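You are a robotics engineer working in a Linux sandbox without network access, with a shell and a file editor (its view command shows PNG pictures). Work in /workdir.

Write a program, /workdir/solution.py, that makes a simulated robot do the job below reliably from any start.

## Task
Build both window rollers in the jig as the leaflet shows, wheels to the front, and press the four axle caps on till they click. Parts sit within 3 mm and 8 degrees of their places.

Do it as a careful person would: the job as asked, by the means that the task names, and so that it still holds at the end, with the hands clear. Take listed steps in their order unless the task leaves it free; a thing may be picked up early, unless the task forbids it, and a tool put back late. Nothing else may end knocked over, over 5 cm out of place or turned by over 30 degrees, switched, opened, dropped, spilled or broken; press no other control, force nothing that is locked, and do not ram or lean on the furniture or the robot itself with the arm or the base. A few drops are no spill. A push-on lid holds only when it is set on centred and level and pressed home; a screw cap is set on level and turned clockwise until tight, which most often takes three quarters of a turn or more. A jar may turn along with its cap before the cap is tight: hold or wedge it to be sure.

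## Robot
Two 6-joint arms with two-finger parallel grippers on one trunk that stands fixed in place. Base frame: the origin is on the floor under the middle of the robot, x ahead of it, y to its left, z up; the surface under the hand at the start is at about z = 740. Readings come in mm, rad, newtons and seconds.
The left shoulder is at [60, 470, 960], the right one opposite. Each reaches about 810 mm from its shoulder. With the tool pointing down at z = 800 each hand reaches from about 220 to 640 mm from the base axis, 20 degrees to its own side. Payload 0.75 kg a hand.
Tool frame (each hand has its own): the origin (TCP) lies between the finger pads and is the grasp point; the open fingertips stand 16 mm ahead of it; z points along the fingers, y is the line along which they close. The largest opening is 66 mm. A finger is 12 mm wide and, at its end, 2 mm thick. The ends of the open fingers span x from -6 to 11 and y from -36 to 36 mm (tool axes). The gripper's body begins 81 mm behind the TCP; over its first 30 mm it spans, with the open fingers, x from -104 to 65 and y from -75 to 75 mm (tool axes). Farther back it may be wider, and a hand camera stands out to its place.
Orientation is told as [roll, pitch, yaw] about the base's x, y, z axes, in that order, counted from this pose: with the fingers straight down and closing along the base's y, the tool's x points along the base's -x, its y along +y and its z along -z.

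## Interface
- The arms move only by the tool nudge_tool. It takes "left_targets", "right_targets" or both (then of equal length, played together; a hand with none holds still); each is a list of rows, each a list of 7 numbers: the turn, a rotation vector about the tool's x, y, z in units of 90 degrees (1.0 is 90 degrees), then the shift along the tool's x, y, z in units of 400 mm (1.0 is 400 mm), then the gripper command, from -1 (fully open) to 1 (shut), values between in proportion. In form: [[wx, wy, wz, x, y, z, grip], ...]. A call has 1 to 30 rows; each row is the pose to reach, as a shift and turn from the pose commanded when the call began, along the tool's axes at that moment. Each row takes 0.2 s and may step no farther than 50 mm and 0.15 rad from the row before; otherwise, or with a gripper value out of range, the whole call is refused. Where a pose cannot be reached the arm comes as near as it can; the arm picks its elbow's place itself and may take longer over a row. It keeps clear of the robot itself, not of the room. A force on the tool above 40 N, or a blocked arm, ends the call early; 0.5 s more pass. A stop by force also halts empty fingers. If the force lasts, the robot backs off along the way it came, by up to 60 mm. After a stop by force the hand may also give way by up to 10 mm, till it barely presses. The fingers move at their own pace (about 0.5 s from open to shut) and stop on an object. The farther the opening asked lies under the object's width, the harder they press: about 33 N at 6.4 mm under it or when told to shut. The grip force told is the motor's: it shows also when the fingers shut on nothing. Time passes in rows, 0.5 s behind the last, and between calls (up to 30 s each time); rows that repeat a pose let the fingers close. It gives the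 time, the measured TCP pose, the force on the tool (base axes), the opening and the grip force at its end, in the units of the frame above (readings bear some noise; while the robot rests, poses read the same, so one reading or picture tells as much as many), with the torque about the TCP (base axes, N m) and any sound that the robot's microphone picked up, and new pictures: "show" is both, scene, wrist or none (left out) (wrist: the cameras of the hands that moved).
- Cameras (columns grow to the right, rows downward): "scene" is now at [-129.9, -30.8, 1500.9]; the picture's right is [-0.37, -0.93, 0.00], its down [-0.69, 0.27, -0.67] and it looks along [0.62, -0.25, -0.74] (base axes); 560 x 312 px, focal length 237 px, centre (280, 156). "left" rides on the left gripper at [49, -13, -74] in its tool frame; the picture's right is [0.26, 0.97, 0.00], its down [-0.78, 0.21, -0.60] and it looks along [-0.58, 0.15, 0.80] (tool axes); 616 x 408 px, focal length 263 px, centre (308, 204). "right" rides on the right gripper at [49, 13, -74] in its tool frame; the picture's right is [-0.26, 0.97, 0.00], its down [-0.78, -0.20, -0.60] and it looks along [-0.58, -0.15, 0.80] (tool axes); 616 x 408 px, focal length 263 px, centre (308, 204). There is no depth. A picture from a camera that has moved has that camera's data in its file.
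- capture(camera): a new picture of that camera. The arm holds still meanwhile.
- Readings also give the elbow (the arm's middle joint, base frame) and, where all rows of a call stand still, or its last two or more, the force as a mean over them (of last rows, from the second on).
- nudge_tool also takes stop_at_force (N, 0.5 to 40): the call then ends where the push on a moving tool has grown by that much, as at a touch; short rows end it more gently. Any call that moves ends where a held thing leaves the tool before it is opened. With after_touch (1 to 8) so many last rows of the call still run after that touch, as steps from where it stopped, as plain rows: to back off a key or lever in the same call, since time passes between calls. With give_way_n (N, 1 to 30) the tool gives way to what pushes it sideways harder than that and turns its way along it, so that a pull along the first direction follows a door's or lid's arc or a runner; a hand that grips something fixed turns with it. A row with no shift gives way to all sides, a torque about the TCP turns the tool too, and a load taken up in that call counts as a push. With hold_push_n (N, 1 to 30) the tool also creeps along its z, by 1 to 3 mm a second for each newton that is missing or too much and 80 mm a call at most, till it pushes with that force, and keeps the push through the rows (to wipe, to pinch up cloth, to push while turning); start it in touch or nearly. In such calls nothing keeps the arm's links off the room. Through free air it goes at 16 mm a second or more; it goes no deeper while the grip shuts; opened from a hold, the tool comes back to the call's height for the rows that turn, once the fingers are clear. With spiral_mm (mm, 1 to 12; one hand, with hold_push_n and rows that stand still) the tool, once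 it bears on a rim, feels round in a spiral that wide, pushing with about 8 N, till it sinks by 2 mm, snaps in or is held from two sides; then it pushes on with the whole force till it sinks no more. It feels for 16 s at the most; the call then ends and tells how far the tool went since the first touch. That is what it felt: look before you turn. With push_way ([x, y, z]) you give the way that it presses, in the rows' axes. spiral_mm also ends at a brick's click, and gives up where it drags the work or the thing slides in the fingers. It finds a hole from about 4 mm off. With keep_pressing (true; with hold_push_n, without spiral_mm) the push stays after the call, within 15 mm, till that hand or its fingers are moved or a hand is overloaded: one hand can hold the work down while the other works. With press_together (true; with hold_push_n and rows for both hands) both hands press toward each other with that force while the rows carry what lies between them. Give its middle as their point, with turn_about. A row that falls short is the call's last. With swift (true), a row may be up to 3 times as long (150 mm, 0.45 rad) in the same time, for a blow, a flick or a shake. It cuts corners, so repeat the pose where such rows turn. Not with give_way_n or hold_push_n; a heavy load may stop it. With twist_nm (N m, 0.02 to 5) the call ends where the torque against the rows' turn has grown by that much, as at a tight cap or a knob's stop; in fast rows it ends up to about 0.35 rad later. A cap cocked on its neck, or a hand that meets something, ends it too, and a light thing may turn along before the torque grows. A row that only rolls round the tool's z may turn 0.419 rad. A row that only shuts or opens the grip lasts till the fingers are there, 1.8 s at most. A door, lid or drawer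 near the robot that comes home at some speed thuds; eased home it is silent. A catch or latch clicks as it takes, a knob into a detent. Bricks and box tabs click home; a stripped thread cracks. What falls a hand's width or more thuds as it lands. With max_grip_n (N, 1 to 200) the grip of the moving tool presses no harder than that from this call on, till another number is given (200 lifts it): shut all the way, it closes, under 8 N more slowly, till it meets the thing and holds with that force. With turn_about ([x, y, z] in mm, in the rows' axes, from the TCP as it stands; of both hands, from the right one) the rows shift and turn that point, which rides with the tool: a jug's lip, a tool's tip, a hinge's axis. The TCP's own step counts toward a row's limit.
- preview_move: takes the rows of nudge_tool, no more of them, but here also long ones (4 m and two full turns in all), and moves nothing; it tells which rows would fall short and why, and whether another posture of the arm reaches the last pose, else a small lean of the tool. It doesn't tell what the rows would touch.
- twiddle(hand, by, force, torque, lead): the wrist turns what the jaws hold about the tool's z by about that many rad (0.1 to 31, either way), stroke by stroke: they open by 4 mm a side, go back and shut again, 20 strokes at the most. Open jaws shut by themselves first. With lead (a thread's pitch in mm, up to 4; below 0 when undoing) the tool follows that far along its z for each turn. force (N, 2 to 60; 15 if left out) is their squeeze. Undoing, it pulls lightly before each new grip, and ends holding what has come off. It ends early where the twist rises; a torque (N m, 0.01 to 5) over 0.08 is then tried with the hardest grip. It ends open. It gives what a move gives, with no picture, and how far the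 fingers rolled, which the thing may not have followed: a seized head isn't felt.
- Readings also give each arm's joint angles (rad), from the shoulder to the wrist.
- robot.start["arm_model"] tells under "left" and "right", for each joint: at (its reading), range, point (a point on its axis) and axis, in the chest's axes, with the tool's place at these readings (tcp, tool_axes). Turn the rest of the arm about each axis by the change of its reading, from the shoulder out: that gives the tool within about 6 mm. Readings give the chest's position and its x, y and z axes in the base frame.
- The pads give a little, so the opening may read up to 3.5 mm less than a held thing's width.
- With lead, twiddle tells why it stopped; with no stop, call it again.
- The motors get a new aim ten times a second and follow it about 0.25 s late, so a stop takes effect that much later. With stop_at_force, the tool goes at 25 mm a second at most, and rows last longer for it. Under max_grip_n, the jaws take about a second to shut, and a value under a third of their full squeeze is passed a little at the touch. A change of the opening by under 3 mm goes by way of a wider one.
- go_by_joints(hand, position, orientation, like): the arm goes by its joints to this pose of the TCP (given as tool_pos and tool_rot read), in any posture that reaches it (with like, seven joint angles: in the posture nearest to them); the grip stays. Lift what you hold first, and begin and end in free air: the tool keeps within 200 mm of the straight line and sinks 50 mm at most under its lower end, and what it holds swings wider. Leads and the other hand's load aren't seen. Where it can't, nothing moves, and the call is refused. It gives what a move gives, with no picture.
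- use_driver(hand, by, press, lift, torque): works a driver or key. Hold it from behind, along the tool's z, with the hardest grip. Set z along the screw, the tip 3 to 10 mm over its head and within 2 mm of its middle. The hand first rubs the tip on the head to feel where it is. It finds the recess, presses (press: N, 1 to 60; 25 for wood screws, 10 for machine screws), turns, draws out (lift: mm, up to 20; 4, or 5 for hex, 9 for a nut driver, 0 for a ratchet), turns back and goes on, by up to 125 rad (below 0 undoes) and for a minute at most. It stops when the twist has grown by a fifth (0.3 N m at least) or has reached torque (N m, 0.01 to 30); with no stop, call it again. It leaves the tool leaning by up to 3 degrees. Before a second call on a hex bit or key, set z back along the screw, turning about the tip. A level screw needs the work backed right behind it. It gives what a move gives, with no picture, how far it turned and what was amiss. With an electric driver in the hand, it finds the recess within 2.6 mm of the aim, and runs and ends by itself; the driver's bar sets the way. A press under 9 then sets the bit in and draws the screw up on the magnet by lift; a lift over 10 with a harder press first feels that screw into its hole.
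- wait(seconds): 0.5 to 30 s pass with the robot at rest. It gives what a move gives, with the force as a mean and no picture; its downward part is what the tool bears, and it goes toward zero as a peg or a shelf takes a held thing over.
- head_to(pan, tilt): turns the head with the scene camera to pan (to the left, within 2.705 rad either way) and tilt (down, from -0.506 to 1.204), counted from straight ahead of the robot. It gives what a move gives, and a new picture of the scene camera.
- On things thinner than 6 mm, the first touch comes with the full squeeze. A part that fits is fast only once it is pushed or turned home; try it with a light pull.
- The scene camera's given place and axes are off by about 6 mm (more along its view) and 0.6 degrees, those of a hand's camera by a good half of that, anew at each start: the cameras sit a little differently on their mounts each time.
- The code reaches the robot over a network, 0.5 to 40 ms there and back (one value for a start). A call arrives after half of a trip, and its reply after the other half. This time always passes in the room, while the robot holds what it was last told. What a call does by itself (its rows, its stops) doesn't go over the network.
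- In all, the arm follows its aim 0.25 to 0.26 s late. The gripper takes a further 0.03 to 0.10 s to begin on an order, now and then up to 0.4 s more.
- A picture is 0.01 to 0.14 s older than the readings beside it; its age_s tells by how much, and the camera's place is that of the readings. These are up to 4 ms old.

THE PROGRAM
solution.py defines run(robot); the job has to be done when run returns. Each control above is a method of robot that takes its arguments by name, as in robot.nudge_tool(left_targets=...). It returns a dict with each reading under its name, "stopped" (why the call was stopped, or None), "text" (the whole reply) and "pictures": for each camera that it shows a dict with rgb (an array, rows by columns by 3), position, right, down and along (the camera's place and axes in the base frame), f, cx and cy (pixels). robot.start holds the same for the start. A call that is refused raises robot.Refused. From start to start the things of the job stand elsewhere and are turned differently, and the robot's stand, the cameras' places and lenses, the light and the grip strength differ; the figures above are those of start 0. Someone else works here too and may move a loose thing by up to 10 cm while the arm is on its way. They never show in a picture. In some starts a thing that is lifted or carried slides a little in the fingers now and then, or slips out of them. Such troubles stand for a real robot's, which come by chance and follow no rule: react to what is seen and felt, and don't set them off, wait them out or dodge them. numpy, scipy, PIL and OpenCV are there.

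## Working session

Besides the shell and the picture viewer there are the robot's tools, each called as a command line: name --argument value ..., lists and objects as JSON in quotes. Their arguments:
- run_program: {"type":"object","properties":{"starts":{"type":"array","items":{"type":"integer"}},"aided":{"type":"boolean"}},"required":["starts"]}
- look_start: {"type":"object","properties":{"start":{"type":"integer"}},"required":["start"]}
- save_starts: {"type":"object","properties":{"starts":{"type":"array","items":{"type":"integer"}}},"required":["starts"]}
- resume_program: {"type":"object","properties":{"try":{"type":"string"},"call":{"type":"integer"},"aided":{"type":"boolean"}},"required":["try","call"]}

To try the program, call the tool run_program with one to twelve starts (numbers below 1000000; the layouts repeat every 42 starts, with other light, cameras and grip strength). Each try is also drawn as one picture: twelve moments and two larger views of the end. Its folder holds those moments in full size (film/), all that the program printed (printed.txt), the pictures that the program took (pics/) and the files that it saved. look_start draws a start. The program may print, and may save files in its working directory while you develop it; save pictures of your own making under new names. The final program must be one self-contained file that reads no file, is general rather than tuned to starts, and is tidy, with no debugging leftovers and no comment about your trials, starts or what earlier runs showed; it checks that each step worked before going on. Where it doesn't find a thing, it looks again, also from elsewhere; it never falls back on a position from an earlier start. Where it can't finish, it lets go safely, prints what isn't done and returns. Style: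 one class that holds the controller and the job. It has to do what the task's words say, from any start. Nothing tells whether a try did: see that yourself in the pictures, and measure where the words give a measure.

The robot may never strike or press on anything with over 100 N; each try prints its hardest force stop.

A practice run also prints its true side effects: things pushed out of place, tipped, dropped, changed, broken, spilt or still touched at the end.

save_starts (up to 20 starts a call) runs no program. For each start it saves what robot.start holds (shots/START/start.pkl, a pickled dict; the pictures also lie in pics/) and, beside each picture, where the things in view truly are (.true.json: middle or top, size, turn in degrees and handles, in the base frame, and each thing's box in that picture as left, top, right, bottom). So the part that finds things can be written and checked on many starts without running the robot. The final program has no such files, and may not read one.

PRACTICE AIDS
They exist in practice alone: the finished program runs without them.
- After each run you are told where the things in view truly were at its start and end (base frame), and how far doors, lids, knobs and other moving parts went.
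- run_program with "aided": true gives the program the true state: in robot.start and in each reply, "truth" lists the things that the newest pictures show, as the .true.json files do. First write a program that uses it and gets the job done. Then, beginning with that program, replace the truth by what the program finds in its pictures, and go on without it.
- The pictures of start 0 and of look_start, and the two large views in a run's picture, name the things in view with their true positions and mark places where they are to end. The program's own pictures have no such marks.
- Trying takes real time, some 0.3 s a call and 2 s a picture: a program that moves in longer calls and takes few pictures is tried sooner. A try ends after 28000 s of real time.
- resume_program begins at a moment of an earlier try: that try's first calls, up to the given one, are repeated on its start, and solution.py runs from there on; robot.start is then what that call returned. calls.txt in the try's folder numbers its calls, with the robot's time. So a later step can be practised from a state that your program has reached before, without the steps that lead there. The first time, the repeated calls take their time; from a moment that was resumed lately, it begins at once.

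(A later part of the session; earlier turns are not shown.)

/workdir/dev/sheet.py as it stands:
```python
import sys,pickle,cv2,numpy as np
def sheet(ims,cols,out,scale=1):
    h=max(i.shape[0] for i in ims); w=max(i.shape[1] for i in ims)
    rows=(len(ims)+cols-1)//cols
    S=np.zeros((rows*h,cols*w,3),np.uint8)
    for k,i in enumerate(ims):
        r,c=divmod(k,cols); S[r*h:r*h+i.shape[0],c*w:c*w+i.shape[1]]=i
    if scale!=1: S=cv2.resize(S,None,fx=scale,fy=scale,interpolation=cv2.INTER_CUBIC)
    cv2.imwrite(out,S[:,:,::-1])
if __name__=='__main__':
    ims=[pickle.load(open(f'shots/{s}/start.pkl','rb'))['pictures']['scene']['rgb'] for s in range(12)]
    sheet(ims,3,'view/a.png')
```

run_program --starts '[0,1,2,4,5,9]' --aided true

```text
start 0: the program ran to its end; ended at 249 s after 111 calls; force stops 0; side effects: none; picture: runs/009_start0/film.png
truly, at the start (base frame, mm): roller housing middle [560.0, 159.0, 753.0], turned -117.0 degrees; red spacer middle [480.0, 243.0, 745.0], turned -6.0 degrees; gold cover plate middle [599.0, -188.0, 749.0], turned 179.0 degrees; nylon wheel middle [475.0, 175.0, 745.0], turned 117.0 degrees; nylon wheel middle [462.0, 102.0, 745.0], turned 110.0 degrees; roller housing middle [416.0, -158.0, 753.0], turned -168.0 degrees; red spacer middle [457.0, -83.0, 745.0], turned 147.0 degrees; gold cover plate middle [537.0, -284.0, 749.0], turned 76.0 degrees; nylon wheel middle [398.0, 170.0, 745.0], turned 69.0 degrees; nylon wheel middle [402.0, -26.0, 745.0], turned 38.0 degrees; black axle cap middle [451.0, -223.0, 746.0], turned 100.0 degrees; black axle cap middle [453.0, -262.0, 746.0], turned 66.0 degrees; black axle cap middle [482.0, -217.0, 746.0], turned 78.0 degrees; black axle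 cap middle [398.0, -213.0, 746.0], turned -55.0 degrees; clear filter housing middle [540.0, 304.0, 802.0], turned 90.0 degrees; swan neck spout middle [400.0, 377.0, 810.0], turned -90.0 degrees
truly, at the end (base frame, mm): roller housing middle [560.0, 159.0, 753.0], turned -117.0 degrees; red spacer middle [480.0, 243.0, 745.0], turned -6.0 degrees; gold cover plate middle [599.0, -188.0, 749.0], turned 179.0 degrees; nylon wheel middle [475.0, 175.0, 745.0], turned 117.0 degrees; nylon wheel middle [462.0, 102.0, 745.0], turned 110.0 degrees; roller housing middle [416.0, -158.0, 753.0], turned -168.0 degrees; red spacer middle [457.0, -83.0, 745.0], turned 147.0 degrees; gold cover plate middle [537.0, -284.0, 749.0], turned 76.0 degrees; nylon wheel middle [398.0, 170.0, 745.0], turned 69.0 degrees; nylon wheel middle [402.0, -26.0, 745.0], turned 38.0 degrees; black axle cap middle [451.0, -223.0, 746.0], turned 100.0 degrees; black axle cap middle [453.0, -262.0, 746.0], turned 66.0 degrees; black axle cap middle [482.0, -217.0, 746.0], turned 78.0 degrees; black axle cap middle [398.0, -213.0, 746.0], turned -55.0 degrees; swan neck spout middle [400.0, 377.0, 810.0], turned -90.0 degrees; clear filter housing middle [488.0, 389.0, 802.0], turned 90.0 degrees
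54 2.1337 -1 -1 1 1 -1 1 -0.068 -0.333 0.57 0.085 -0.345 0.282 -2.4 32.2 1.1 -1.5 5.6 -7.7 -1.8 32.8 1.9 -1.3 5.9 -7.0
Q right 0.6035 0.4816 1.5524 0.3125 1.3978 0.7527 -1 -1 1 1 1 -1 -0.034 -0.107 0.105 0.058 0.452 -1.381 2.5 29.4 2.6 -0.5 -8.8 1.3 1.0 30.9 2.2 0.5 -8.2 1.0
Q right 0.7898 0.5429 1.4529 0.0852 1.0904 2.1772 1 1 -1 -1 -1 1 0.186 0.061 -0.099 -0.227 -0.307 1.424 1.2 7.1 13.1 3.8 -1.4 -6.2 0.5 8.2 12.8 3.8 -0.4 -6.5
Q right 0.8137 0.7461 0.8679 0.4824 1.5366 1.5431 1 1 -1 1 1 -1 0.024 0.203 -0.585 0.397 0.446 -0.634 -0.7 -1.1 27.1 -4.4 -9.6 -2.1 -0.8 -2.1 28.9 -4.9 -10.4 -1.7
Q right 0.647 0.5563 1.1389 -0.1858 1.4469 -1.5562 -1 -1 1 -1 -1 -1 -0.167 -0.19 0.271 -0.668 -0.09 -3.099 -1.0 29.7 4.1 3.8 2.1 3.2 -2.2 31.7 2.8 6.3 2.8 4.4
Q right 1.1117 0.9148 0.9341 -0.4987 0.9888 -2.0428 1 1 -1 -1 -1 -1 0.465 0.359 -0.205 -0.313 -0.458 -0.487 0.3 14.2 -0.1 6.7 11.2 -6.2 -0.2 14.2 0.2 8.3 11.3 -6.6
Q right 0.9859 0.8426 0.8382 -0.4002 1.3066 -1.9017 -1 -1 -1 1 1 1 -0.126 -0.072 -0.096 0.099 0.318 0.141 -1.9 31.4 23.8 -0.8 -13.6 -2.3 -2.3 30.7 26.6 0.0 -14.1 -2.7
Q right 0.6777 0.3152 1.8065 0.1112 0.6702 2.8692 -1 -1 1 1 -1 1 -0.308 -0.527 0.968 0.511 -0.636 4.771 1.3 33.8 -7.5 -5.2 8.8 -0.2 2.7 34.3 -8.3 -5.9 10.0 3.1
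Q right 0.856 0.8486 0.7688 0.0602 1.602 0.6582 1 1 -1 -1 1 -1 0.178 0.533 -1.038 -0.051 0.932 -2.211 -3.0 6.4 15.2 2.8 -3.0 -0.2 -2.8 4.7 19.0 2.0 -6.8 1.1
Q right 0.8261 0.2512 1.7913 -0.3341 0.7253 -2.4145 -1 -1 1 -1 -1 -1 -0.03 -0.597 1.022 -0.394 -0.877 -3.073 6.9 26.8 0.7 -2.9 2.7 11.5 6.4 28.0 -0.2 -4.0 4.8 12.5
Q right 0.4171 0.2733 1.7523 0.6599 0.6325 2.0872 -1 1 -1 1 -1 1 -0.409 0.022 -0.039 0.994 -0.093 4.502 -0.1 7.7 15.7 5.1 2.5 -15.2 -0.2 6.7 15.2 5.2 3.2 -14.7
Q right 0.7477 0.5375 1.5419 0.1001 1.0524 1.6575 1 1 -1 -1 1 -1 0.331 0.264 -0.21 -0.56 0.42 -0.43 -0.7 7.5 15.1 0.9 -3.4 2.5 -0.4 6.5 14.5 0.0 -2.2 3.8
Q right 0.7224 0.6407 1.3767 -0.2439 0.8343 -2.459 -1 1 -1 -1 -1 -1 -0.025 0.103 -0.165 -0.344 -0.218 -4.117 3.6 7.3 16.3 -4.1 1.7 12.0 3.9 7.1 15.6 -2.3 3.0 12.2
Q right 0.7521 0.6551 1.0285 0.2847 1.4817 1.4733 1 1 -1 1 1 1 0.03 0.014 -0.348 0.529 0.647 3.932 -2.1 7.9 23.5 -5.7 -8.7 -5.3 -2.8 8.0 21.8 -5.5 -8.7 -5.6
Q right 0.7521 0.2551 1.0285 0.2847 1.4817 1.4733 0 -1 0 0 0 0 0.0 -0.4 0.0 0.0 0.0 0.0 -0.1 25.9 8.5 -0.7 -1.7 -2.3 -0.4 27.6 7.1 -1.2 -1.1 -1.3
Q right 0.0 -0.2875 1.9747 0.0 1.4545 0.0 -1 -1 1 -1 -1 -1 -0.752 -0.543 0.946 -0.285 -0.027 -1.473 5.0 20.5 -5.7 0.0 2.5 5.0 5.4 20.0 -6.5 0.1 3.5 5.4

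start 1: the program ran to its end; ended at 256 s after 113 calls; force stops 0; side effects: none; picture: runs/009_start1/film.png
truly, at the start (base frame, mm): roller housing middle [485.0, 194.0, 753.0], turned 96.0 degrees; red spacer middle [673.0, 309.0, 745.0], turned 75.0 degrees; gold cover plate middle [526.0, -192.0, 749.0], turned 65.0 degrees; nylon wheel middle [423.0, 334.0, 745.0], turned 101.0 degrees; nylon wheel middle [346.0, 134.0, 745.0], turned 86.0 degrees; roller housing middle [341.0, 23.0, 753.0], turned -80.0 degrees; red spacer middle [262.0, 306.0, 745.0], turned 109.0 degrees; gold cover plate middle [435.0, -97.0, 749.0], turned 91.0 degrees; nylon wheel middle [428.0, 232.0, 745.0], turned 84.0 degrees; nylon wheel middle [346.0, 204.0, 745.0], turned 126.0 degrees; black axle cap middle [282.0, -39.0, 746.0], turned -122.0 degrees; black axle cap middle [301.0, -73.0, 746.0], turned 75.0 degrees; black axle cap middle [379.0, -217.0, 746.0], turned 82.0 degrees; black axle cap middle [317.0, -155.0, 746.0], turned 89.0 degrees; clear filter housing middle [440.0, 405.0, 802.0], turned 90.0 degrees; clear filter housing middle [388.0, 490.0, 802.0], turned 90.0 degrees
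truly, at the end (base frame, mm): roller housing middle [485.0, 194.0, 753.0], turned 96.0 degrees; gold cover plate middle [526.0, -192.0, 749.0], turned 65.0 degrees; nylon wheel middle [423.0, 334.0, 745.0], turned 101.0 degrees; nylon wheel middle [346.0, 134.0, 745.0], turned 86.0 degrees; roller housing middle [341.0, 23.0, 753.0], turned -80.0 degrees; red spacer middle [262.0, 306.0, 745.0], turned 109.0 degrees; gold cover plate middle [435.0, -97.0, 749.0], turned 91.0 degrees; nylon wheel middle [428.0, 232.0, 745.0], turned 84.0 degrees; nylon wheel middle [346.0, 204.0, 745.0], turned 126.0 degrees; black axle cap middle [282.0, -39.0, 746.0], turned -122.0 degrees; black axle cap middle [379.0, -217.0, 746.0], turned 82.0 degrees; clear filter housing middle [388.0, 490.0, 802.0], turned 90.0 degrees; swan neck spout middle [300.0, 477.0, 810.0], turned -90.0 degrees; clear filter housing middle [440.0, 405.0, 802.0], turned 90.0 degrees; clear filter housing middle [515.0, 473.0, 802.0], turned 90.0 degrees; grey inlet elbow middle [313.0, 617.0, 755.0], turned -75.0 degrees
truly, parts that move: light switch rocker turns from -7 (shut) to 7 (open) degrees: 7 at the start, 7 to 7 on the way, 7 at the end
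013 0.8786 0.1351 1.1918 2.4704 1 -1 1 -1 -1 1 0.098 -0.011 0.104 -0.165 -0.791 1.928 -4.9 18.7 6.4 2.9 9.2 -7.4 -4.6 19.7 3.8 2.3 10.2 -6.9
Q right 0.9895 0.8054 0.7719 -0.501 1.3982 -1.8626 1 -1 -1 -1 1 -1 0.175 -0.096 -0.107 -0.636 0.206 -4.333 0.5 39.6 3.1 2.0 1.8 7.6 1.0 39.9 1.2 2.8 3.4 8.2
Q right 1.1524 1.056 0.6029 -0.5631 1.0896 -2.1013 1 1 -1 -1 -1 -1 0.163 0.251 -0.169 -0.062 -0.309 -0.239 1.6 3.0 27.1 3.1 -0.6 5.3 1.9 3.1 27.5 4.0 -1.0 5.7
Q right 0.6435 0.749 1.0843 0.2953 1.5723 0.8224 -1 -1 1 1 1 1 -0.509 -0.307 0.481 0.858 0.483 2.924 0.5 35.0 1.7 -4.3 0.7 -2.4 0.9 34.1 1.9 -3.4 -0.6 -1.5
Q right 0.9901 1.092 0.5687 0.1886 1.3877 2.0196 1 1 -1 -1 -1 1 0.347 0.343 -0.516 -0.107 -0.185 1.197 0.9 -1.0 31.3 -0.6 -6.7 -10.6 0.5 -3.5 36.1 -0.9 -8.7 -11.4
Q right 0.922 0.6972 1.2259 -0.2984 1.4354 -0.8959 -1 -1 1 -1 1 -1 -0.068 -0.395 0.657 -0.487 0.048 -2.915 3.0 32.8 6.1 3.4 -4.4 1.9 3.2 32.4 7.7 3.4 -6.7 3.1
Q right 0.8089 0.7937 1.1892 -0.6463 0.8707 -1.8614 -1 1 -1 -1 -1 -1 -0.113 0.097 -0.037 -0.348 -0.565 -0.965 -0.9 4.3 14.8 2.3 0.3 2.4 -0.4 4.0 16.8 3.0 0.4 3.7
Q right 0.8123 0.4344 1.5925 0.1 1.2339 0.6398 1 -1 1 1 1 1 0.003 -0.359 0.403 0.746 0.363 2.501 -0.3 26.6 2.5 -2.0 0.1 -2.8 -0.6 25.5 4.1 -2.2 -1.7 -2.1
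Q right 0.9325 0.8467 0.8085 0.0532 1.3494 2.7709 1 1 -1 -1 1 1 0.12 0.412 -0.784 -0.047 0.115 2.131 -3.5 8.3 13.5 0.8 -7.4 -5.9 -3.5 8.6 13.8 -0.4 -5.5 -4.9
Q right 1.0624 0.9417 0.877 -0.5819 1.3748 -1.4163 1 1 1 -1 1 -1 0.13 0.095 0.069 -0.635 0.025 -4.187 -1.4 6.3 6.0 2.9 -2.8 4.3 -1.8 5.8 7.1 4.5 -2.9 4.0
Q right 0.7836 0.7761 1.0808 0.0458 1.2339 2.4254 -1 -1 1 1 -1 1 -0.279 -0.166 0.204 0.628 -0.141 3.842 0.4 36.9 3.2 -0.8 2.1 -8.4 -0.0 38.8 1.5 -0.6 4.0 -6.8
Q right 0.7571 0.7039 1.1477 -0.1288 1.3111 -1.3858 -1 -1 1 -1 1 -1 -0.027 -0.072 0.067 -0.175 0.077 -3.811 3.9 34.1 6.3 2.8 -2.1 1.8 3.9 35.0 5.5 3.8 -2.5 3.3
Q right 1.1112 0.9677 0.6699 -0.67 1.3064 -1.7929 1 1 -1 -1 -1 -1 0.354 0.264 -0.478 -0.541 -0.005 -0.407 5.8 9.3 14.1 7.0 2.6 0.9 6.1 10.4 10.7 8.5 5.6 0.4
Q right 0.8267 0.9217 0.5405 0.0363 1.7864 0.3262 -1 -1 -1 1 1 1 -0.285 -0.046 -0.129 0.706 0.48 2.119 0.3 36.3 -2.5 0.7 2.6 -3.2 1.4 35.3 0.9 0.2 -0.3 -1.6
Q right 0.8267 0.5217 0.5405 0.0363 1.7864 0.3262 0 -1 0 0 0 0 0.0 -0.4 0.0 0.0 0.0 0.0 -0.7 10.3 44.5 -1.3 -16.4 -5.2 -1.9 9.2 47.1 -0.5 -19.2 -4.2
Q right 0.0 -0.2875 1.9747 0.0 1.4545 0.0 -1 -1 1 -1 -1 -1 -0.827 -0.809 1.434 -0.036 -0.332 -0.326 -2.0 11.5 2.3 -2.0 2.5 -2.0 -2.2 12.6 2.1 -2.0 3.4 0.0

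start 2: the program ran to its end; ended at 217 s after 98 calls; force stops 0; side effects: none; picture: runs/009_start2/film.png
truly, at the start (base frame, mm): roller housing middle [438.0, 23.0, 753.0], turned 161.0 degrees; red spacer middle [382.0, -111.0, 745.0], turned -147.0 degrees; gold cover plate middle [422.0, -50.0, 749.0], turned 169.0 degrees; nylon wheel middle [538.0, 257.0, 745.0], turned 71.0 degrees; nylon wheel middle [474.0, 122.0, 745.0], turned -147.0 degrees; roller housing middle [570.0, 167.0, 753.0], turned -118.0 degrees; red spacer middle [420.0, 116.0, 745.0], turned 59.0 degrees; gold cover plate middle [601.0, -183.0, 749.0], turned -147.0 degrees; nylon wheel middle [485.0, 184.0, 745.0], turned 91.0 degrees; nylon wheel middle [417.0, 208.0, 745.0], turned 20.0 degrees; black axle cap middle [522.0, -168.0, 746.0], turned -6.0 degrees; black axle cap middle [448.0, -121.0, 746.0], turned 156.0 degrees; black axle cap middle [466.0, -168.0, 746.0], turned 122.0 degrees; black axle cap middle [385.0, -191.0, 746.0], turned 66.0 degrees; clear filter housing middle [540.0, 354.0, 802.0], turned 90.0 degrees; swan neck spout middle [400.0, 427.0, 810.0], turned -90.0 degrees
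truly, at the end (base frame, mm): roller housing middle [438.0, 23.0, 753.0], turned 161.0 degrees; red spacer middle [382.0, -111.0, 745.0], turned -147.0 degrees; gold cover plate middle [422.0, -50.0, 749.0], turned 169.0 degrees; nylon wheel middle [538.0, 257.0, 745.0], turned 71.0 degrees; nylon wheel middle [474.0, 122.0, 745.0], turned -147.0 degrees; roller housing middle [570.0, 167.0, 753.0], turned -118.0 degrees; red spacer middle [420.0, 116.0, 745.0], turned 59.0 degrees; gold cover plate middle [601.0, -183.0, 749.0], turned -147.0 degrees; nylon wheel middle [485.0, 184.0, 745.0], turned 91.0 degrees; nylon wheel middle [417.0, 208.0, 745.0], turned 20.0 degrees; black axle cap middle [448.0, -121.0, 746.0], turned 156.0 degrees; black axle cap middle [466.0, -168.0, 746.0], turned 122.0 degrees; black axle cap middle [385.0, -191.0, 746.0], turned 66.0 degrees; swan neck spout middle [400.0, 427.0, 810.0], turned -90.0 degrees; clear filter housing middle [488.0, 439.0, 802.0], turned 90.0 degrees; grey inlet elbow middle [413.0, 567.0, 755.0], turned -75.0 degrees
.5892 -0.2504 0.7391 -2.5588 1 -1 1 -1 -1 -1 0.034 -0.081 0.072 -0.33 -0.38 -3.774 -2.0 32.9 2.8 2.4 -1.1 -0.2 -2.5 33.1 2.0 4.7 -0.0 -1.0
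Q right 0.7987 0.8468 0.7266 0.1477 1.646 1.0891 -1 1 -1 1 1 1 -0.091 0.398 -0.863 0.398 0.907 3.648 0.3 13.2 4.4 -2.7 7.0 -5.1 1.3 15.4 2.5 -2.2 7.8 -5.5
Q right 0.7816 0.5894 1.4324 0.745 0.7314 1.8894 -1 -1 1 1 -1 1 -0.017 -0.257 0.706 0.597 -0.915 0.8 2.4 37.6 -4.4 -10.0 6.6 -1.4 2.5 38.1 -5.9 -11.0 9.2 1.6
Q right 0.8172 0.7902 0.8057 0.1095 1.2276 2.8035 1 1 -1 -1 1 1 0.036 0.201 -0.627 -0.635 0.496 0.914 -0.2 3.8 20.3 -1.5 -0.6 -2.5 -0.4 2.4 22.0 -3.0 -0.6 0.5
Q right 0.9399 0.7967 1.0079 -0.0164 1.4892 -0.1051 1 1 1 -1 1 -1 0.123 0.007 0.202 -0.126 0.262 -2.909 1.1 11.3 -2.9 -0.6 2.8 7.1 -0.2 12.6 -4.1 0.0 2.4 7.4
Q right 0.7185 0.4861 1.493 -0.3231 0.921 -2.1962 -1 -1 1 -1 -1 -1 -0.221 -0.311 0.485 -0.307 -0.568 -2.091 2.5 35.9 -4.0 0.1 6.0 6.2 2.7 36.5 -5.5 2.0 7.5 5.0
Q right 0.8781 0.3615 1.7695 -0.5007 0.6253 -2.1927 1 -1 1 -1 -1 1 0.16 -0.125 0.276 -0.178 -0.296 0.003 -0.1 25.5 5.5 -0.3 2.7 -1.3 -0.8 25.1 5.7 1.6 2.9 -0.5
Q right 1.007 0.6959 1.1813 -0.5504 0.9619 -1.9818 1 1 -1 -1 1 1 0.129 0.334 -0.588 -0.05 0.337 0.211 -2.0 0.1 21.7 4.4 -1.9 -4.2 -2.5 0.2 21.9 6.1 -2.8 -5.0
Q right 0.7149 0.6855 1.3654 -0.4066 0.8813 -2.0032 -1 -1 1 1 -1 -1 -0.292 -0.01 0.184 0.144 -0.081 -0.021 -2.9 10.5 6.6 -1.4 -0.3 -0.8 -2.6 11.3 6.3 -0.6 0.5 -0.5
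Q right 0.9682 0.8297 1.1884 -0.5441 1.477 -0.9159 1 1 -1 -1 1 1 0.253 0.144 -0.177 -0.138 0.596 1.087 0.8 8.3 12.6 6.1 0.0 -4.1 1.2 7.7 12.0 7.3 -1.1 -2.2
Q right 0.7967 0.5954 1.0803 -0.3148 1.4779 -1.5171 -1 -1 -1 1 1 -1 -0.172 -0.234 -0.108 0.229 0.001 -0.601 -0.7 31.6 24.7 -1.2 -4.9 7.1 -1.1 30.5 24.9 0.3 -4.8 7.6
Q right 0.6835 0.8488 1.0634 0.3775 1.5137 0.8847 -1 1 -1 1 1 1 -0.113 0.253 -0.017 0.692 0.036 2.402 0.5 8.2 11.6 -2.5 1.3 -8.7 0.6 7.8 11.9 -4.0 -1.2 -7.0
Q right 0.8156 1.0567 0.4802 0.0255 1.9442 0.0765 1 1 -1 -1 1 -1 0.132 0.208 -0.583 -0.352 0.43 -0.808 -0.6 8.3 11.8 0.5 1.8 3.5 -1.1 8.0 12.4 2.3 -0.0 5.2
Q right 0.7708 0.8663 0.7372 -0.1712 1.811 -0.5692 -1 -1 1 -1 -1 -1 -0.045 -0.19 0.257 -0.197 -0.133 -0.646 0.2 44.7 -7.2 5.2 6.0 0.2 1.2 45.3 -9.4 5.2 7.0 1.3
Q right 0.7708 0.4663 0.7372 -0.1712 1.811 -0.5692 0 -1 0 0 0 0 0.0 -0.4 0.0 0.0 0.0 0.0 0.2 32.7 16.8 -1.8 -12.0 0.2 1.1 30.6 20.0 -0.5 -13.5 1.1
Q right 0.0 -0.2875 1.9747 0.0 1.4545 0.0 -1 -1 1 1 -1 1 -0.771 -0.754 1.237 0.171 -0.357 0.569 9.0 13.5 4.3 -3.0 1.5 2.0 7.8 13.5 5.3 -3.0 0.2 1.1

start 4: the program ran to its end; ended at 206 s after 92 calls; force stops 0; side effects: none; picture: runs/009_start4/film.png
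truly, at the start (base frame, mm): roller housing middle [632.0, 228.0, 753.0], turned 112.0 degrees; red spacer middle [286.0, -69.0, 745.0], turned -103.0 degrees; gold cover plate middle [370.0, -67.0, 749.0], turned 75.0 degrees; nylon wheel middle [413.0, 190.0, 745.0], turned 88.0 degrees; nylon wheel middle [358.0, 44.0, 745.0], turned 69.0 degrees; roller housing middle [471.0, 98.0, 753.0], turned 2.0 degrees; red spacer middle [311.0, -118.0, 745.0], turned 7.0 degrees; gold cover plate middle [462.0, -253.0, 749.0], turned 93.0 degrees; nylon wheel middle [358.0, 180.0, 745.0], turned 68.0 degrees; nylon wheel middle [304.0, 64.0, 745.0], turned 100.0 degrees; black axle cap middle [372.0, -183.0, 746.0], turned 81.0 degrees; black axle cap middle [306.0, -191.0, 746.0], turned 117.0 degrees; black axle cap middle [332.0, -289.0, 746.0], turned 38.0 degrees; clear filter housing middle [440.0, 305.0, 802.0], turned 90.0 degrees; clear filter housing middle [388.0, 390.0, 802.0], turned 90.0 degrees; clear filter housing middle [515.0, 373.0, 802.0], turned 90.0 degrees
truly, at the end (base frame, mm): roller housing middle [632.0, 228.0, 753.0], turned 112.0 degrees; red spacer middle [286.0, -69.0, 745.0], turned -103.0 degrees; gold cover plate middle [370.0, -67.0, 749.0], turned 75.0 degrees; nylon wheel middle [413.0, 190.0, 745.0], turned 88.0 degrees; nylon wheel middle [358.0, 44.0, 745.0], turned 69.0 degrees; roller housing middle [471.0, 98.0, 753.0], turned 2.0 degrees; gold cover plate middle [462.0, -253.0, 749.0], turned 93.0 degrees; nylon wheel middle [358.0, 180.0, 745.0], turned 68.0 degrees; nylon wheel middle [304.0, 64.0, 745.0], turned 100.0 degrees; black axle cap middle [372.0, -183.0, 746.0], turned 81.0 degrees; black axle cap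 middle [332.0, -289.0, 746.0], turned 38.0 degrees; clear filter housing middle [388.0, 390.0, 802.0], turned 90.0 degrees; swan neck spout middle [300.0, 377.0, 810.0], turned -90.0 degrees; grey inlet elbow middle [313.0, 517.0, 755.0], turned -75.0 degrees; red flow knob middle [386.0, 500.0, 750.0], turned -90.0 degrees; clear filter housing middle [440.0, 305.0, 802.0], turned 90.0 degrees
5479 1.4226 -0.2252 0.6979 -2.7025 -1 -1 1 -1 -1 -1 -0.007 -0.165 0.379 -0.095 -0.78 -1.763 1.2 37.1 1.4 2.2 5.1 2.5 2.5 35.8 1.2 0.2 6.3 5.5
Q right 0.8008 0.7863 1.106 -0.3776 1.5115 -0.9257 -1 1 -1 -1 1 1 -0.079 0.238 -0.317 -0.152 0.814 1.777 2.2 5.7 15.0 5.6 -7.5 -4.3 2.2 6.8 13.5 5.6 -5.9 -3.1
Q right 0.9292 0.893 0.5464 0.2769 1.5215 2.1515 1 1 -1 1 1 1 0.128 0.107 -0.56 0.655 0.01 3.077 -4.2 9.0 22.6 1.1 -1.5 -4.5 -3.8 11.1 18.2 0.2 1.0 -2.7
Q right 0.5827 0.6024 1.3208 0.4625 1.4333 1.0746 -1 -1 1 1 -1 -1 -0.347 -0.291 0.774 0.186 -0.088 -1.077 -3.7 34.6 0.2 -3.5 1.7 2.4 -3.4 35.3 1.1 -3.0 0.3 3.4
Q right 0.8935 0.5742 1.3948 -0.2565 0.7689 -2.5793 1 -1 1 -1 -1 -1 0.311 -0.028 0.074 -0.719 -0.664 -3.654 -3.5 34.8 1.2 10.5 4.1 -3.7 -3.1 35.3 1.6 11.6 4.7 -4.0
Q right 0.8418 1.0939 0.5114 -0.3673 1.6947 -1.1761 -1 1 -1 -1 1 1 -0.052 0.52 -0.883 -0.111 0.926 1.403 1.2 -0.9 29.6 4.3 -12.7 -1.9 1.0 -2.7 33.1 4.9 -15.1 -1.3
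Q right 0.9966 0.8276 0.7589 -0.038 1.6779 -0.3013 1 -1 1 1 -1 1 0.155 -0.266 0.247 0.329 -0.017 0.875 0.4 38.4 0.1 -4.0 3.1 -7.7 -0.3 37.8 0.7 -4.3 1.6 -6.7
Q right 0.7771 0.6561 0.9948 0.2468 1.5084 1.4905 -1 -1 1 1 -1 1 -0.22 -0.171 0.236 0.285 -0.17 1.792 -0.1 34.9 3.2 -2.8 1.6 -3.5 0.4 34.7 4.5 -3.2 0.0 -2.2
Q right 0.6891 0.7821 1.1623 0.1028 1.6648 0.209 -1 1 1 -1 1 -1 -0.088 0.126 0.167 -0.144 0.156 -1.281 -0.1 9.9 -3.3 3.2 -1.8 2.0 0.7 8.9 -2.3 3.0 -3.4 4.1
Q right 0.8012 0.9667 0.7348 -0.218 1.3793 -1.8276 1 1 -1 -1 -1 -1 0.112 0.185 -0.427 -0.321 -0.285 -2.037 -2.2 7.3 14.2 7.0 4.7 0.6 -2.3 7.7 14.1 6.3 5.1 1.9
Q right 0.7438 0.2115 2.0251 -0.5925 0.3623 -2.2983 -1 -1 1 -1 -1 -1 -0.057 -0.755 1.29 -0.375 -1.017 -0.471 3.2 31.5 -4.1 11.5 5.7 -7.7 1.8 31.5 -3.5 14.3 5.2 -10.7
Q right 0.9626 1.0577 0.4599 -0.2629 1.7965 -1.0075 1 1 -1 1 1 1 0.219 0.846 -1.565 0.33 1.434 1.291 0.4 3.3 23.1 -2.1 -9.5 -3.5 1.0 2.8 24.4 -1.9 -10.9 -1.7
Q right 0.858 0.5805 1.073 0.0132 1.5062 0.6288 -1 -1 1 1 -1 1 -0.105 -0.477 0.613 0.276 -0.29 1.636 2.0 35.5 2.0 -1.2 3.8 -3.8 2.2 36.1 2.3 -2.5 2.5 -2.3
Q right 0.7468 0.4859 1.606 -0.6372 0.9059 -1.6449 -1 -1 1 -1 -1 -1 -0.111 -0.095 0.533 -0.65 -0.6 -2.274 2.2 32.1 0.0 7.2 2.1 0.9 1.0 32.2 0.7 7.2 1.9 0.4
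Q right 0.7468 0.0859 1.606 -0.6372 0.9059 -1.6449 0 -1 0 0 0 0 0.0 -0.4 0.0 0.0 0.0 0.0 -1.8 29.1 3.0 10.2 0.1 -8.1 -1.5 28.6 4.0 11.9 -1.0 -9.0
Q right 0.0 -0.2875 1.9747 0.0 1.4545 0.0 -1 -1 1 1 1 1 -0.747 -0.373 0.369 0.637 0.549 1.645 2.0 15.5 1.3 -2.0 -4.5 0.0 2.2 15.4 2.8 -2.0 -6.2 2.4

start 5: the program ran to its end; ended at 203 s after 91 calls; force stops 0; side effects: none; picture: runs/009_start5/film.png
truly, at the start (base frame, mm): roller housing middle [561.0, 222.0, 753.0], turned -94.0 degrees; red spacer middle [444.0, 181.0, 745.0], turned 63.0 degrees; gold cover plate middle [575.0, -192.0, 749.0], turned -70.0 degrees; nylon wheel middle [426.0, 276.0, 745.0], turned 60.0 degrees; nylon wheel middle [386.0, 52.0, 745.0], turned -14.0 degrees; roller housing middle [506.0, 181.0, 753.0], turned -92.0 degrees; red spacer middle [493.0, -131.0, 745.0], turned -33.0 degrees; gold cover plate middle [393.0, -51.0, 749.0], turned 137.0 degrees; nylon wheel middle [353.0, 234.0, 745.0], turned -57.0 degrees; nylon wheel middle [341.0, 172.0, 745.0], turned 60.0 degrees; black axle cap middle [421.0, -150.0, 746.0], turned 96.0 degrees; black axle cap middle [397.0, -259.0, 746.0], turned 118.0 degrees; black axle cap middle [342.0, -133.0, 746.0], turned 176.0 degrees; black axle cap middle [425.0, -196.0, 746.0], turned 102.0 degrees; clear filter housing middle [490.0, 354.0, 802.0], turned 90.0 degrees; clear filter housing middle [438.0, 439.0, 802.0], turned 90.0 degrees
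truly, at the end (base frame, mm): roller housing middle [561.0, 222.0, 753.0], turned -94.0 degrees; gold cover plate middle [575.0, -192.0, 749.0], turned -70.0 degrees; nylon wheel middle [386.0, 52.0, 745.0], turned -14.0 degrees; roller housing middle [506.0, 181.0, 753.0], turned -92.0 degrees; red spacer middle [493.0, -131.0, 745.0], turned -33.0 degrees; gold cover plate middle [393.0, -51.0, 749.0], turned 137.0 degrees; nylon wheel middle [353.0, 234.0, 745.0], turned -57.0 degrees; nylon wheel middle [341.0, 172.0, 745.0], turned 60.0 degrees; black axle cap middle [421.0, -150.0, 746.0], turned 96.0 degrees; black axle cap middle [397.0, -259.0, 746.0], turned 118.0 degrees; black axle cap middle [342.0, -133.0, 746.0], turned 176.0 degrees; black axle cap middle [425.0, -196.0, 746.0], turned 102.0 degrees; swan neck spout middle [350.0, 427.0, 810.0], turned -90.0 degrees; clear filter housing middle [438.0, 439.0, 802.0], turned 90.0 degrees; grey inlet elbow middle [363.0, 567.0, 755.0], turned -75.0 degrees; clear filter housing middle [490.0, 354.0, 802.0], turned 90.0 degrees
truly, parts that move: light switch rocker turns from -7 (shut) to 7 (open) degrees: 7 at the start, 7 to 7 on the way, 7 at the end
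 0.7014 0.7956 1.0828 0.0186 1.7619 0.037 1 1 1 1 1 1 0.023 0.106 0.023 0.047 0.298 0.406 -3.4 5.4 8.2 -4.6 -7.9 -0.0 -3.3 5.8 7.2 -3.9 -7.8 0.8
Q right 0.6319 0.3565 1.4538 -0.1381 1.4684 -0.7709 -1 -1 1 -1 -1 -1 -0.07 -0.439 0.371 -0.157 -0.293 -0.808 2.1 29.5 0.2 5.1 9.6 4.9 1.9 29.3 -1.7 6.4 9.5 5.7
Q right 0.8593 0.8022 0.9689 -0.1654 1.4744 -0.994 1 1 -1 -1 1 -1 0.227 0.446 -0.485 -0.027 0.006 -0.223 7.7 2.8 22.1 3.4 -6.4 10.0 7.1 2.5 22.5 4.7 -7.3 10.4
Q right 0.7271 0.7612 1.1559 0.0394 1.3563 0.2743 -1 -1 1 1 -1 1 -0.132 -0.041 0.187 0.205 -0.118 1.268 -1.1 36.8 1.1 0.6 3.7 -3.3 0.3 37.2 1.8 -0.9 1.7 -2.4
Q right 0.8573 0.6354 1.1231 0.0116 1.3761 2.1173 1 -1 -1 -1 1 1 0.13 -0.126 -0.033 -0.028 0.02 1.843 -0.3 32.6 10.9 0.4 -1.1 -2.3 -0.3 32.2 12.5 -2.1 -1.3 -0.2
Q right 0.8442 0.731 0.9894 0.1199 1.2307 2.5775 -1 1 -1 1 -1 1 -0.013 0.096 -0.134 0.108 -0.145 0.46 1.8 7.0 15.6 -2.9 1.3 -8.5 2.3 7.7 14.3 -3.6 4.0 -7.2
Q right 0.686 0.5821 1.2436 -0.1419 1.5932 -0.464 -1 -1 1 -1 1 -1 -0.158 -0.149 0.254 -0.262 0.362 -3.042 2.0 30.9 7.4 1.9 -1.2 1.0 1.9 30.5 6.7 1.9 -1.0 1.4
Q right 0.9626 0.9474 0.8401 -0.114 1.6462 -0.3687 1 1 -1 1 1 1 0.277 0.365 -0.403 0.028 0.053 0.095 0.4 10.6 11.9 -5.0 -4.2 -3.3 1.8 9.4 13.5 -3.3 -4.2 -2.1
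Q right 0.7651 0.7727 1.1586 -0.5073 1.4306 -1.0936 -1 -1 1 -1 -1 -1 -0.198 -0.175 0.318 -0.393 -0.216 -0.725 -1.1 44.3 -13.6 4.3 14.4 -4.4 -0.7 43.5 -14.5 5.9 14.1 -3.8
Q right 1.0773 0.7705 1.1594 -0.2224 0.564 -2.8017 1 -1 1 1 -1 -1 0.312 -0.002 0.001 0.285 -0.867 -1.708 1.7 34.5 8.6 -7.6 0.0 8.7 1.6 32.8 8.9 -4.6 1.8 7.7
Q right 0.7974 0.7503 1.0751 0.0741 1.1932 2.6097 -1 -1 -1 1 1 1 -0.28 -0.02 -0.084 0.296 0.629 5.411 1.6 36.7 10.9 -1.1 -1.2 -8.7 2.8 35.8 12.4 -1.0 -2.1 -7.0
Q right 0.6505 0.7975 1.1193 0.3437 1.1831 1.6367 -1 1 1 1 -1 -1 -0.147 0.047 0.044 0.27 -0.01 -0.973 2.5 3.5 4.7 -6.7 -0.1 7.3 3.0 4.3 4.3 -8.1 1.2 7.5
Q right 0.6018 0.5129 1.2985 0.4693 1.5301 1.1382 -1 -1 1 1 1 -1 -0.049 -0.285 0.179 0.126 0.347 -0.498 0.2 32.1 0.5 -1.3 0.9 2.8 0.6 32.6 0.7 -1.8 0.3 3.9
Q right 0.7852 0.8739 0.8604 0.43 0.9555 2.3229 1 1 -1 -1 -1 1 0.183 0.361 -0.438 -0.039 -0.575 1.185 -3.2 6.1 20.6 1.0 2.5 -6.9 -3.1 5.7 21.8 -0.3 3.2 -4.3
Q right 0.7852 0.4739 0.8604 0.43 0.9555 2.3229 0 -1 0 0 0 0 0.0 -0.4 0.0 0.0 0.0 0.0 -0.2 43.1 -3.4 -2.0 4.5 5.1 0.1 42.5 -2.4 -3.7 3.2 6.7
Q right 0.0 -0.2875 1.9747 0.0 1.4545 0.0 -1 -1 1 -1 1 -1 -0.785 -0.761 1.114 -0.43 0.499 -2.323 3.0 15.5 -0.7 3.0 -0.5 3.0 2.9 15.9 -1.0 3.1 -0.9 4.5

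start 9: the program ran to its end; ended at 212 s after 94 calls; force stops 0; side effects: none; picture: runs/009_start9/film.png
truly, at the start (base frame, mm): roller housing middle [527.0, 135.0, 753.0], turned 28.0 degrees; red spacer middle [461.0, -203.0, 745.0], turned 75.0 degrees; gold cover plate middle [525.0, -353.0, 749.0], turned -168.0 degrees; nylon wheel middle [439.0, 152.0, 745.0], turned 89.0 degrees; nylon wheel middle [427.0, 98.0, 745.0], turned 85.0 degrees; roller housing middle [386.0, 9.0, 753.0], turned 176.0 degrees; red spacer middle [325.0, -317.0, 745.0], turned -111.0 degrees; gold cover plate middle [365.0, -166.0, 749.0], turned 109.0 degrees; nylon wheel middle [424.0, 204.0, 745.0], turned -110.0 degrees; nylon wheel middle [504.0, 23.0, 745.0], turned 74.0 degrees; black axle cap middle [442.0, -263.0, 746.0], turned 118.0 degrees; black axle cap middle [545.0, -277.0, 746.0], turned -161.0 degrees; black axle cap middle [486.0, -252.0, 746.0], turned 72.0 degrees; black axle cap middle [346.0, -373.0, 746.0], turned 77.0 degrees; clear filter housing middle [490.0, 255.0, 802.0], turned 90.0 degrees; swan neck spout middle [350.0, 327.0, 810.0], turned -90.0 degrees
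truly, at the end (base frame, mm): roller housing middle [527.0, 135.0, 753.0], turned 28.0 degrees; red spacer middle [461.0, -203.0, 745.0], turned 75.0 degrees; gold cover plate middle [525.0, -353.0, 749.0], turned -168.0 degrees; nylon wheel middle [439.0, 152.0, 745.0], turned 89.0 degrees; nylon wheel middle [427.0, 98.0, 745.0], turned 85.0 degrees; roller housing middle [386.0, 9.0, 753.0], turned 176.0 degrees; red spacer middle [325.0, -317.0, 745.0], turned -111.0 degrees; gold cover plate middle [365.0, -166.0, 749.0], turned 109.0 degrees; nylon wheel middle [424.0, 204.0, 745.0], turned -110.0 degrees; nylon wheel middle [504.0, 23.0, 745.0], turned 74.0 degrees; black axle cap middle [442.0, -263.0, 746.0], turned 118.0 degrees; black axle cap middle [545.0, -277.0, 746.0], turned -161.0 degrees; black axle cap middle [486.0, -252.0, 746.0], turned 72.0 degrees; black axle cap middle [346.0, -373.0, 746.0], turned 77.0 degrees; swan neck spout middle [350.0, 327.0, 810.0], turned -90.0 degrees; grey inlet elbow middle [363.0, 467.0, 755.0], turned -75.0 degrees
.4572 -0.4626 0.9861 -2.045 -1 -1 1 1 -1 -1 -0.03 -0.201 0.024 0.308 -0.084 -0.64 -0.3 41.9 -7.2 -0.4 -0.1 -1.0 0.3 41.7 -7.9 3.2 1.7 -2.0
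Q right 0.9644 0.5044 1.6649 -0.8056 1.0086 -1.2904 -1 1 1 -1 1 1 -0.02 0.083 0.208 -0.343 0.022 0.755 0.6 12.6 -16.9 14.6 3.4 -20.6 1.1 12.5 -19.6 16.8 6.0 -19.6
Q right 1.0367 0.94 0.743 -0.3881 1.6408 -1.1332 1 1 -1 1 1 1 0.072 0.436 -0.922 0.417 0.632 0.157 -3.7 4.0 14.0 1.1 1.2 -6.8 -3.4 5.2 12.4 0.0 1.9 -7.9
Q right 0.7066 0.4493 1.497 0.2723 1.1293 1.7732 -1 -1 1 1 -1 1 -0.33 -0.491 0.754 0.66 -0.512 2.906 2.4 33.7 2.0 -1.3 -0.3 -5.2 2.4 33.2 3.6 -3.3 0.5 -2.4
Q right 0.8485 0.9767 0.601 0.5391 1.1137 2.1985 1 1 -1 1 -1 1 0.142 0.527 -0.896 0.267 -0.016 0.425 -2.5 -14.7 69.0 5.9 -24.7 -25.5 -1.2 -12.2 64.5 3.3 -21.5 -22.5
Q right 0.8582 0.6441 1.2636 -0.7238 1.2434 -1.4347 1 -1 1 -1 1 -1 0.01 -0.333 0.663 -1.263 0.13 -3.633 -1.2 34.9 3.4 6.8 -2.4 5.7 -1.5 34.6 4.2 6.1 -3.3 6.4
Q right 0.7983 0.6846 1.2882 0.4335 1.0745 1.7086 -1 1 1 1 -1 1 -0.06 0.041 0.025 1.157 -0.169 3.143 2.7 4.4 3.8 -9.5 4.5 -3.6 3.7 5.3 2.2 -10.1 5.1 -1.2
Q right 0.8356 0.7512 1.1469 -0.0075 1.5381 -0.0246 1 1 -1 -1 1 -1 0.037 0.067 -0.141 -0.441 0.464 -1.733 -2.6 7.8 10.1 4.5 2.9 1.6 -3.7 6.7 10.6 4.4 2.1 2.7
Q right 0.7679 0.81 0.6848 0.2872 1.5487 1.9018 -1 1 -1 1 1 1 -0.068 0.059 -0.462 0.295 0.011 1.926 2.1 16.0 3.2 -1.2 6.3 -6.8 1.7 14.9 2.5 -1.0 5.9 -5.2
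Q right 1.0105 0.6631 1.318 -0.5889 0.6963 -2.1446 1 -1 1 -1 -1 -1 0.243 -0.147 0.633 -0.876 -0.852 -4.046 -1.5 38.9 -2.0 3.9 6.7 4.6 -2.3 39.1 -2.7 5.0 6.6 4.6
Q right 0.6703 0.782 1.1707 -0.1967 1.4208 -0.6626 -1 1 -1 1 1 1 -0.34 0.119 -0.147 0.392 0.725 1.482 -2.3 10.0 12.3 -2.3 -3.8 -7.4 -2.2 10.5 11.3 -1.4 -3.3 -6.1
Q right 0.7559 0.7066 1.1025 -0.0632 1.1486 -2.8167 1 -1 -1 1 -1 -1 0.086 -0.075 -0.068 0.134 -0.272 -2.154 -5.9 38.4 9.5 -2.8 8.4 1.7 -4.7 38.5 9.0 -2.1 9.1 1.3
Q right 1.0283 0.6442 1.2516 -0.6128 1.0835 -1.7181 1 -1 1 -1 -1 1 0.272 -0.062 0.149 -0.55 -0.065 1.099 1.7 34.8 -0.6 8.8 2.5 -7.9 0.4 35.1 -0.4 10.8 1.3 -8.8
Q right 0.9412 0.8355 0.8487 -0.5864 1.2789 -1.8025 -1 1 -1 1 1 -1 -0.087 0.191 -0.403 0.026 0.195 -0.084 -2.2 17.5 -2.7 1.4 4.1 -5.5 -2.0 18.6 -2.5 1.3 5.9 -3.8
Q right 0.9412 0.4355 0.8487 -0.5864 1.2789 -1.8025 0 -1 0 0 0 0 0.0 -0.4 0.0 0.0 0.0 0.0 -2.2 39.5 6.3 1.4 6.1 -3.5 -1.3 39.5 5.2 2.0 7.1 -2.7
Q right 0.0 -0.2875 1.9747 0.0 1.4545 0.0 -1 -1 1 1 1 1 -0.941 -0.723 1.126 0.586 0.176 1.803 5.0 16.5 8.3 -5.0 -9.5 2.0 5.1 16.9 8.1 -5.0 -11.0 1.8
```

```bash
ls /workdir/runs
```

```text
002_start1
005_start0
006_start6
007_start0
008_start0
009_start0
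009_start1
009_start2
009_start4
009_start5
009_start9
```

```bash
cd /workdir && cat > dev/lg.py <<'E'
import pickle,cv2,numpy as np,glob,os
np.set_printoptions(suppress=True,precision=3,linewidth=170)
def load(run):
    L=[]
    with open(f'runs/{run}/log.pkl','rb') as f:
        while True:
            try: L.append(pickle.load(f))
            except (EOFError,pickle.UnpicklingError): return L
def dec(p):
    if p['rgb'].ndim<3: p={**p,'rgb':cv2.imdecode(p['rgb'],1)}
    return p
def crop(im,x0,y0,x1,y1,k=4,gamma=1):
    c=im[y0:y1,x0:x1]
    if gamma!=1: c=(255*(c/255.)**gamma).astype(np.uint8)
    return cv2.resize(c,None,fx=k,fy=k,interpolation=cv2.INTER_CUBIC)
from sheet import sheet
E
cat > dev/v1.py <<'E'
from lg import *
for s in (0,1,2,4,5,9):
    L=load(f'009_start{s}'); print(s,len(L),L[-1][2]['real'],L[-1][2]['cpu'],os.path.getmtime(f'runs/009_start{s}/log.pkl')%10000)
L=load('009_start9'); t=0
for l in L[:25]: print(l[0],len(l[1].get('left_targets',[])),'pictures' in l[2] and list(l[2]['pictures']),round(l[2]['real']-t,2)); t=l[2]['real']
for l in open('runs/009_start9/printed.txt'):
    w=l.split(); print(*w[1:8],'|',*w[8:14],'|',*w[20:26])
E
python3 dev/v1.py
```

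```text
0 112 129.43543553352356 2.767668295 7948.117543935776
1 114 128.18729209899902 2.688460365 7964.520302772522
2 99 114.94711923599243 2.33329208 7933.341511249542
4 93 110.84003233909607 2.400856738 7929.061776638031
5 92 104.29106974601746 2.855302991 7944.541642904282
9 95 115.57664847373962 2.587116823 7932.3785610198975
start 0 ['scene', 'right', 'left'] 0.03
go_by_joints 0 [] 1.08
go_by_joints 0 [] 0.77
nudge_tool 10 [] 1.03
nudge_tool 7 [] 1.02
nudge_tool 10 [] 1.26
nudge_tool 10 [] 1.12
nudge_tool 10 [] 1.22
nudge_tool 10 [] 1.05
nudge_tool 3 ['left'] 1.14
nudge_tool 4 ['left'] 1.31
nudge_tool 4 ['left'] 1.24
nudge_tool 4 ['left'] 1.08
nudge_tool 4 ['left'] 1.13
nudge_tool 7 ['left'] 1.5
nudge_tool 10 [] 1.22
nudge_tool 10 [] 1.3
nudge_tool 10 [] 1.07
nudge_tool 10 ['left'] 1.67
nudge_tool 10 [] 1.08
nudge_tool 10 [] 1.25
nudge_tool 10 [] 1.14
nudge_tool 5 ['left'] 1.45
nudge_tool 10 [] 1.38
nudge_tool 10 [] 1.02
left -0.6175 0.0814 1.5916 -0.1823 1.2938 -2.3245 | -1 1 -1 -1 -1 -1 | -0.5 -1.4 15.4 2.3 6.2 4.5
left -0.8343 0.3162 1.3576 0.1222 1.3078 2.4849 | -1 1 -1 1 1 1 | 3.3 6.8 16.4 -5.2 -1.8 -2.9
left -0.8343 0.3162 1.3576 0.1222 1.3078 2.4849 | 0 0 0 0 0 0 | 0.3 6.8 14.4 1.8 -1.8 -2.9
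left -0.8343 0.3162 1.3576 0.1222 1.3078 2.4849 | 0 0 0 0 0 0 | 0.3 6.8 14.4 -2.2 -1.8 -2.9
left -0.8343 0.3162 1.3576 0.1222 1.3078 2.4849 | 0 0 0 0 0 0 | 0.3 8.8 10.4 -2.2 -3.8 0.1
left -0.8343 0.3162 1.3576 0.1222 1.3078 2.4849 | 0 0 0 0 0 0 | 0.3 9.8 10.4 -2.2 -0.8 0.1
left -1.0002 0.5368 1.4888 0.5607 0.5859 2.2566 | -1 1 1 1 -1 -1 | 3.2 11.2 -6.8 -15.7 11.1 15.4
left -0.6543 1.0013 0.7504 -0.5623 1.7307 -1.0368 | 1 1 -1 -1 1 -1 | -3.7 9.7 5.6 7.3 0.3 3.8
left -0.919 0.6907 1.0735 0.3157 1.1121 2.2392 | -1 -1 1 1 -1 1 | 1.0 37.3 3.5 2.3 6.9 -3.2
left -0.6731 0.5606 1.3003 -0.3647 1.0811 -2.0292 | 1 -1 1 -1 -1 -1 | -1.9 36.4 -3.3 6.7 2.9 3.2
left -0.4718 0.4959 1.5723 -0.6325 0.9668 -1.5897 | 1 -1 1 -1 -1 1 | 2.8 40.1 -13.3 9.5 9.2 -7.3
left -0.6579 0.8318 1.015 -0.4531 1.2465 -1.6119 | -1 1 -1 1 1 -1 | -0.1 9.2 8.0 -0.9 1.5 0.9
left -0.6435 0.4637 1.5793 -0.643 0.7925 -1.8901 | 1 -1 1 -1 -1 -1 | -5.5 26.3 5.7 6.0 1.5 0.1
left -0.6871 0.5777 1.5765 -0.2631 1.1594 -0.8712 | -1 1 -1 1 1 1 | -0.9 7.3 4.5 1.1 -4.4 -4.8
left -0.6986 0.2486 1.8323 -0.0126 1.0951 -0.3077 | -1 -1 1 1 -1 1 | 3.6 30.4 -6.3 -3.4 12.9 -4.3
left -0.9029 0.9374 0.6713 -0.2431 0.8877 -2.7502 | -1 1 -1 -1 -1 -1 | 3.9 -0.4 31.7 -2.9 -6.7 8.2
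left -0.8879 0.9841 0.5461 -0.4696 1.6105 -1.5822 | 1 1 -1 -1 1 1 | -4.1 6.9 20.9 6.6 -6.5 -4.8
left -0.4701 0.6937 1.2399 -0.5063 1.6173 -0.8572 | 1 -1 1 -1 1 1 | -4.9 41.3 -10.9 3.3 0.7 -11.8
left -0.8744 0.9455 0.6228 -0.1354 1.4202 -2.4128 | -1 1 -1 1 -1 -1 | 1.4 -3.5 30.2 -5.6 -3.2 7.8
left -0.7837 0.9133 0.7875 -0.4812 0.8957 -2.3444 | 1 -1 1 -1 -1 1 | -0.3 20.7 11.5 3.2 3.3 0.4
left -0.7749 0.2555 1.7655 -0.2252 0.6483 -2.7102 | 1 -1 1 1 -1 -1 | 4.9 27.5 4.5 -6.8 5.7 15.2
left -0.8125 0.9379 0.7263 0.0904 1.4843 1.49 | -1 1 -1 1 1 1 | 0.5 3.1 23.7 -1.4 -7.3 -1.0
left -0.8125 0.5379 0.7263 0.0904 1.4843 1.49 | 0 -1 0 0 0 0 | -0.5 26.1 22.7 0.6 -2.3 -1.0
left 0.0 -0.2875 1.9747 0.0 1.4545 0.0 | 1 -1 1 -1 -1 -1 | -5.0 15.5 1.3 2.0 4.5 3.0
right 0.6175 0.0814 1.5916 0.1823 1.2938 2.3245 | 1 1 -1 1 -1 1 | -1.5 7.6 12.4 -2.3 3.2 -3.5
right 0.8343 0.3162 1.3576 -0.1222 1.3078 -2.4849 | 1 1 -1 -1 1 -1 | -1.3 6.8 14.4 3.2 -1.8 0.9
right 0.8343 0.3162 1.3576 -0.1222 1.3078 -2.4849 | 0 0 0 0 0 0 | -1.3 6.8 14.4 0.2 -1.8 2.9
right 0.8343 0.3162 1.3576 -0.1222 1.3078 -2.4849 | 0 0 0 0 0 0 | 1.7 6.8 14.4 -4.8 -1.8 6.9
right 0.8343 0.3162 1.3576 -0.1222 1.3078 -2.4849 | 0 0 0 0 0 0 | 1.7 6.8 12.4 2.2 -1.8 -0.1
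right 0.8343 0.3162 1.3576 -0.1222 1.3078 -2.4849 | 0 0 0 0 0 0 | 1.7 8.8 12.4 -1.8 -1.8 -0.1
right 0.6987 0.6176 1.4773 -0.0768 0.7032 -2.9457 | -1 1 1 1 -1 -1 | 1.3 12.4 -18.3 -2.2 17.8 6.7
right 1.0147 0.622 1.433 -0.7708 1.07 -1.4045 | 1 1 -1 -1 1 1 | -0.7 6.0 14.0 4.8 -2.0 -2.5
right 0.9843 0.4211 1.4572 -0.4626 0.9861 -2.045 | -1 -1 1 1 -1 -1 | -0.3 41.9 -7.2 -0.4 -0.1 -1.0
right 0.9644 0.5044 1.6649 -0.8056 1.0086 -1.2904 | -1 1 1 -1 1 1 | 0.6 12.6 -16.9 14.6 3.4 -20.6
right 1.0367 0.94 0.743 -0.3881 1.6408 -1.1332 | 1 1 -1 1 1 1 | -3.7 4.0 14.0 1.1 1.2 -6.8
right 0.7066 0.4493 1.497 0.2723 1.1293 1.7732 | -1 -1 1 1 -1 1 | 2.4 33.7 2.0 -1.3 -0.3 -5.2
right 0.8485 0.9767 0.601 0.5391 1.1137 2.1985 | 1 1 -1 1 -1 1 | -2.5 -14.7 69.0 5.9 -24.7 -25.5
right 0.8582 0.6441 1.2636 -0.7238 1.2434 -1.4347 | 1 -1 1 -1 1 -1 | -1.2 34.9 3.4 6.8 -2.4 5.7
right 0.7983 0.6846 1.2882 0.4335 1.0745 1.7086 | -1 1 1 1 -1 1 | 2.7 4.4 3.8 -9.5 4.5 -3.6
right 0.8356 0.7512 1.1469 -0.0075 1.5381 -0.0246 | 1 1 -1 -1 1 -1 | -2.6 7.8 10.1 4.5 2.9 1.6
right 0.7679 0.81 0.6848 0.2872 1.5487 1.9018 | -1 1 -1 1 1 1 | 2.1 16.0 3.2 -1.2 6.3 -6.8
right 1.0105 0.6631 1.318 -0.5889 0.6963 -2.1446 | 1 -1 1 -1 -1 -1 | -1.5 38.9 -2.0 3.9 6.7 4.6
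right 0.6703 0.782 1.1707 -0.1967 1.4208 -0.6626 | -1 1 -1 1 1 1 | -2.3 10.0 12.3 -2.3 -3.8 -7.4
right 0.7559 0.7066 1.1025 -0.0632 1.1486 -2.8167 | 1 -1 -1 1 -1 -1 | -5.9 38.4 9.5 -2.8 8.4 1.7
right 1.0283 0.6442 1.2516 -0.6128 1.0835 -1.7181 | 1 -1 1 -1 -1 1 | 1.7 34.8 -0.6 8.8 2.5 -7.9
right 0.9412 0.8355 0.8487 -0.5864 1.2789 -1.8025 | -1 1 -1 1 1 -1 | -2.2 17.5 -2.7 1.4 4.1 -5.5
right 0.9412 0.4355 0.8487 -0.5864 1.2789 -1.8025 | 0 -1 0 0 0 0 | -2.2 39.5 6.3 1.4 6.1 -3.5
right 0.0 -0.2875 1.9747 0.0 1.4545 0.0 | -1 -1 1 1 1 1 | 5.0 16.5 8.3 -5.0 -9.5 2.0
```

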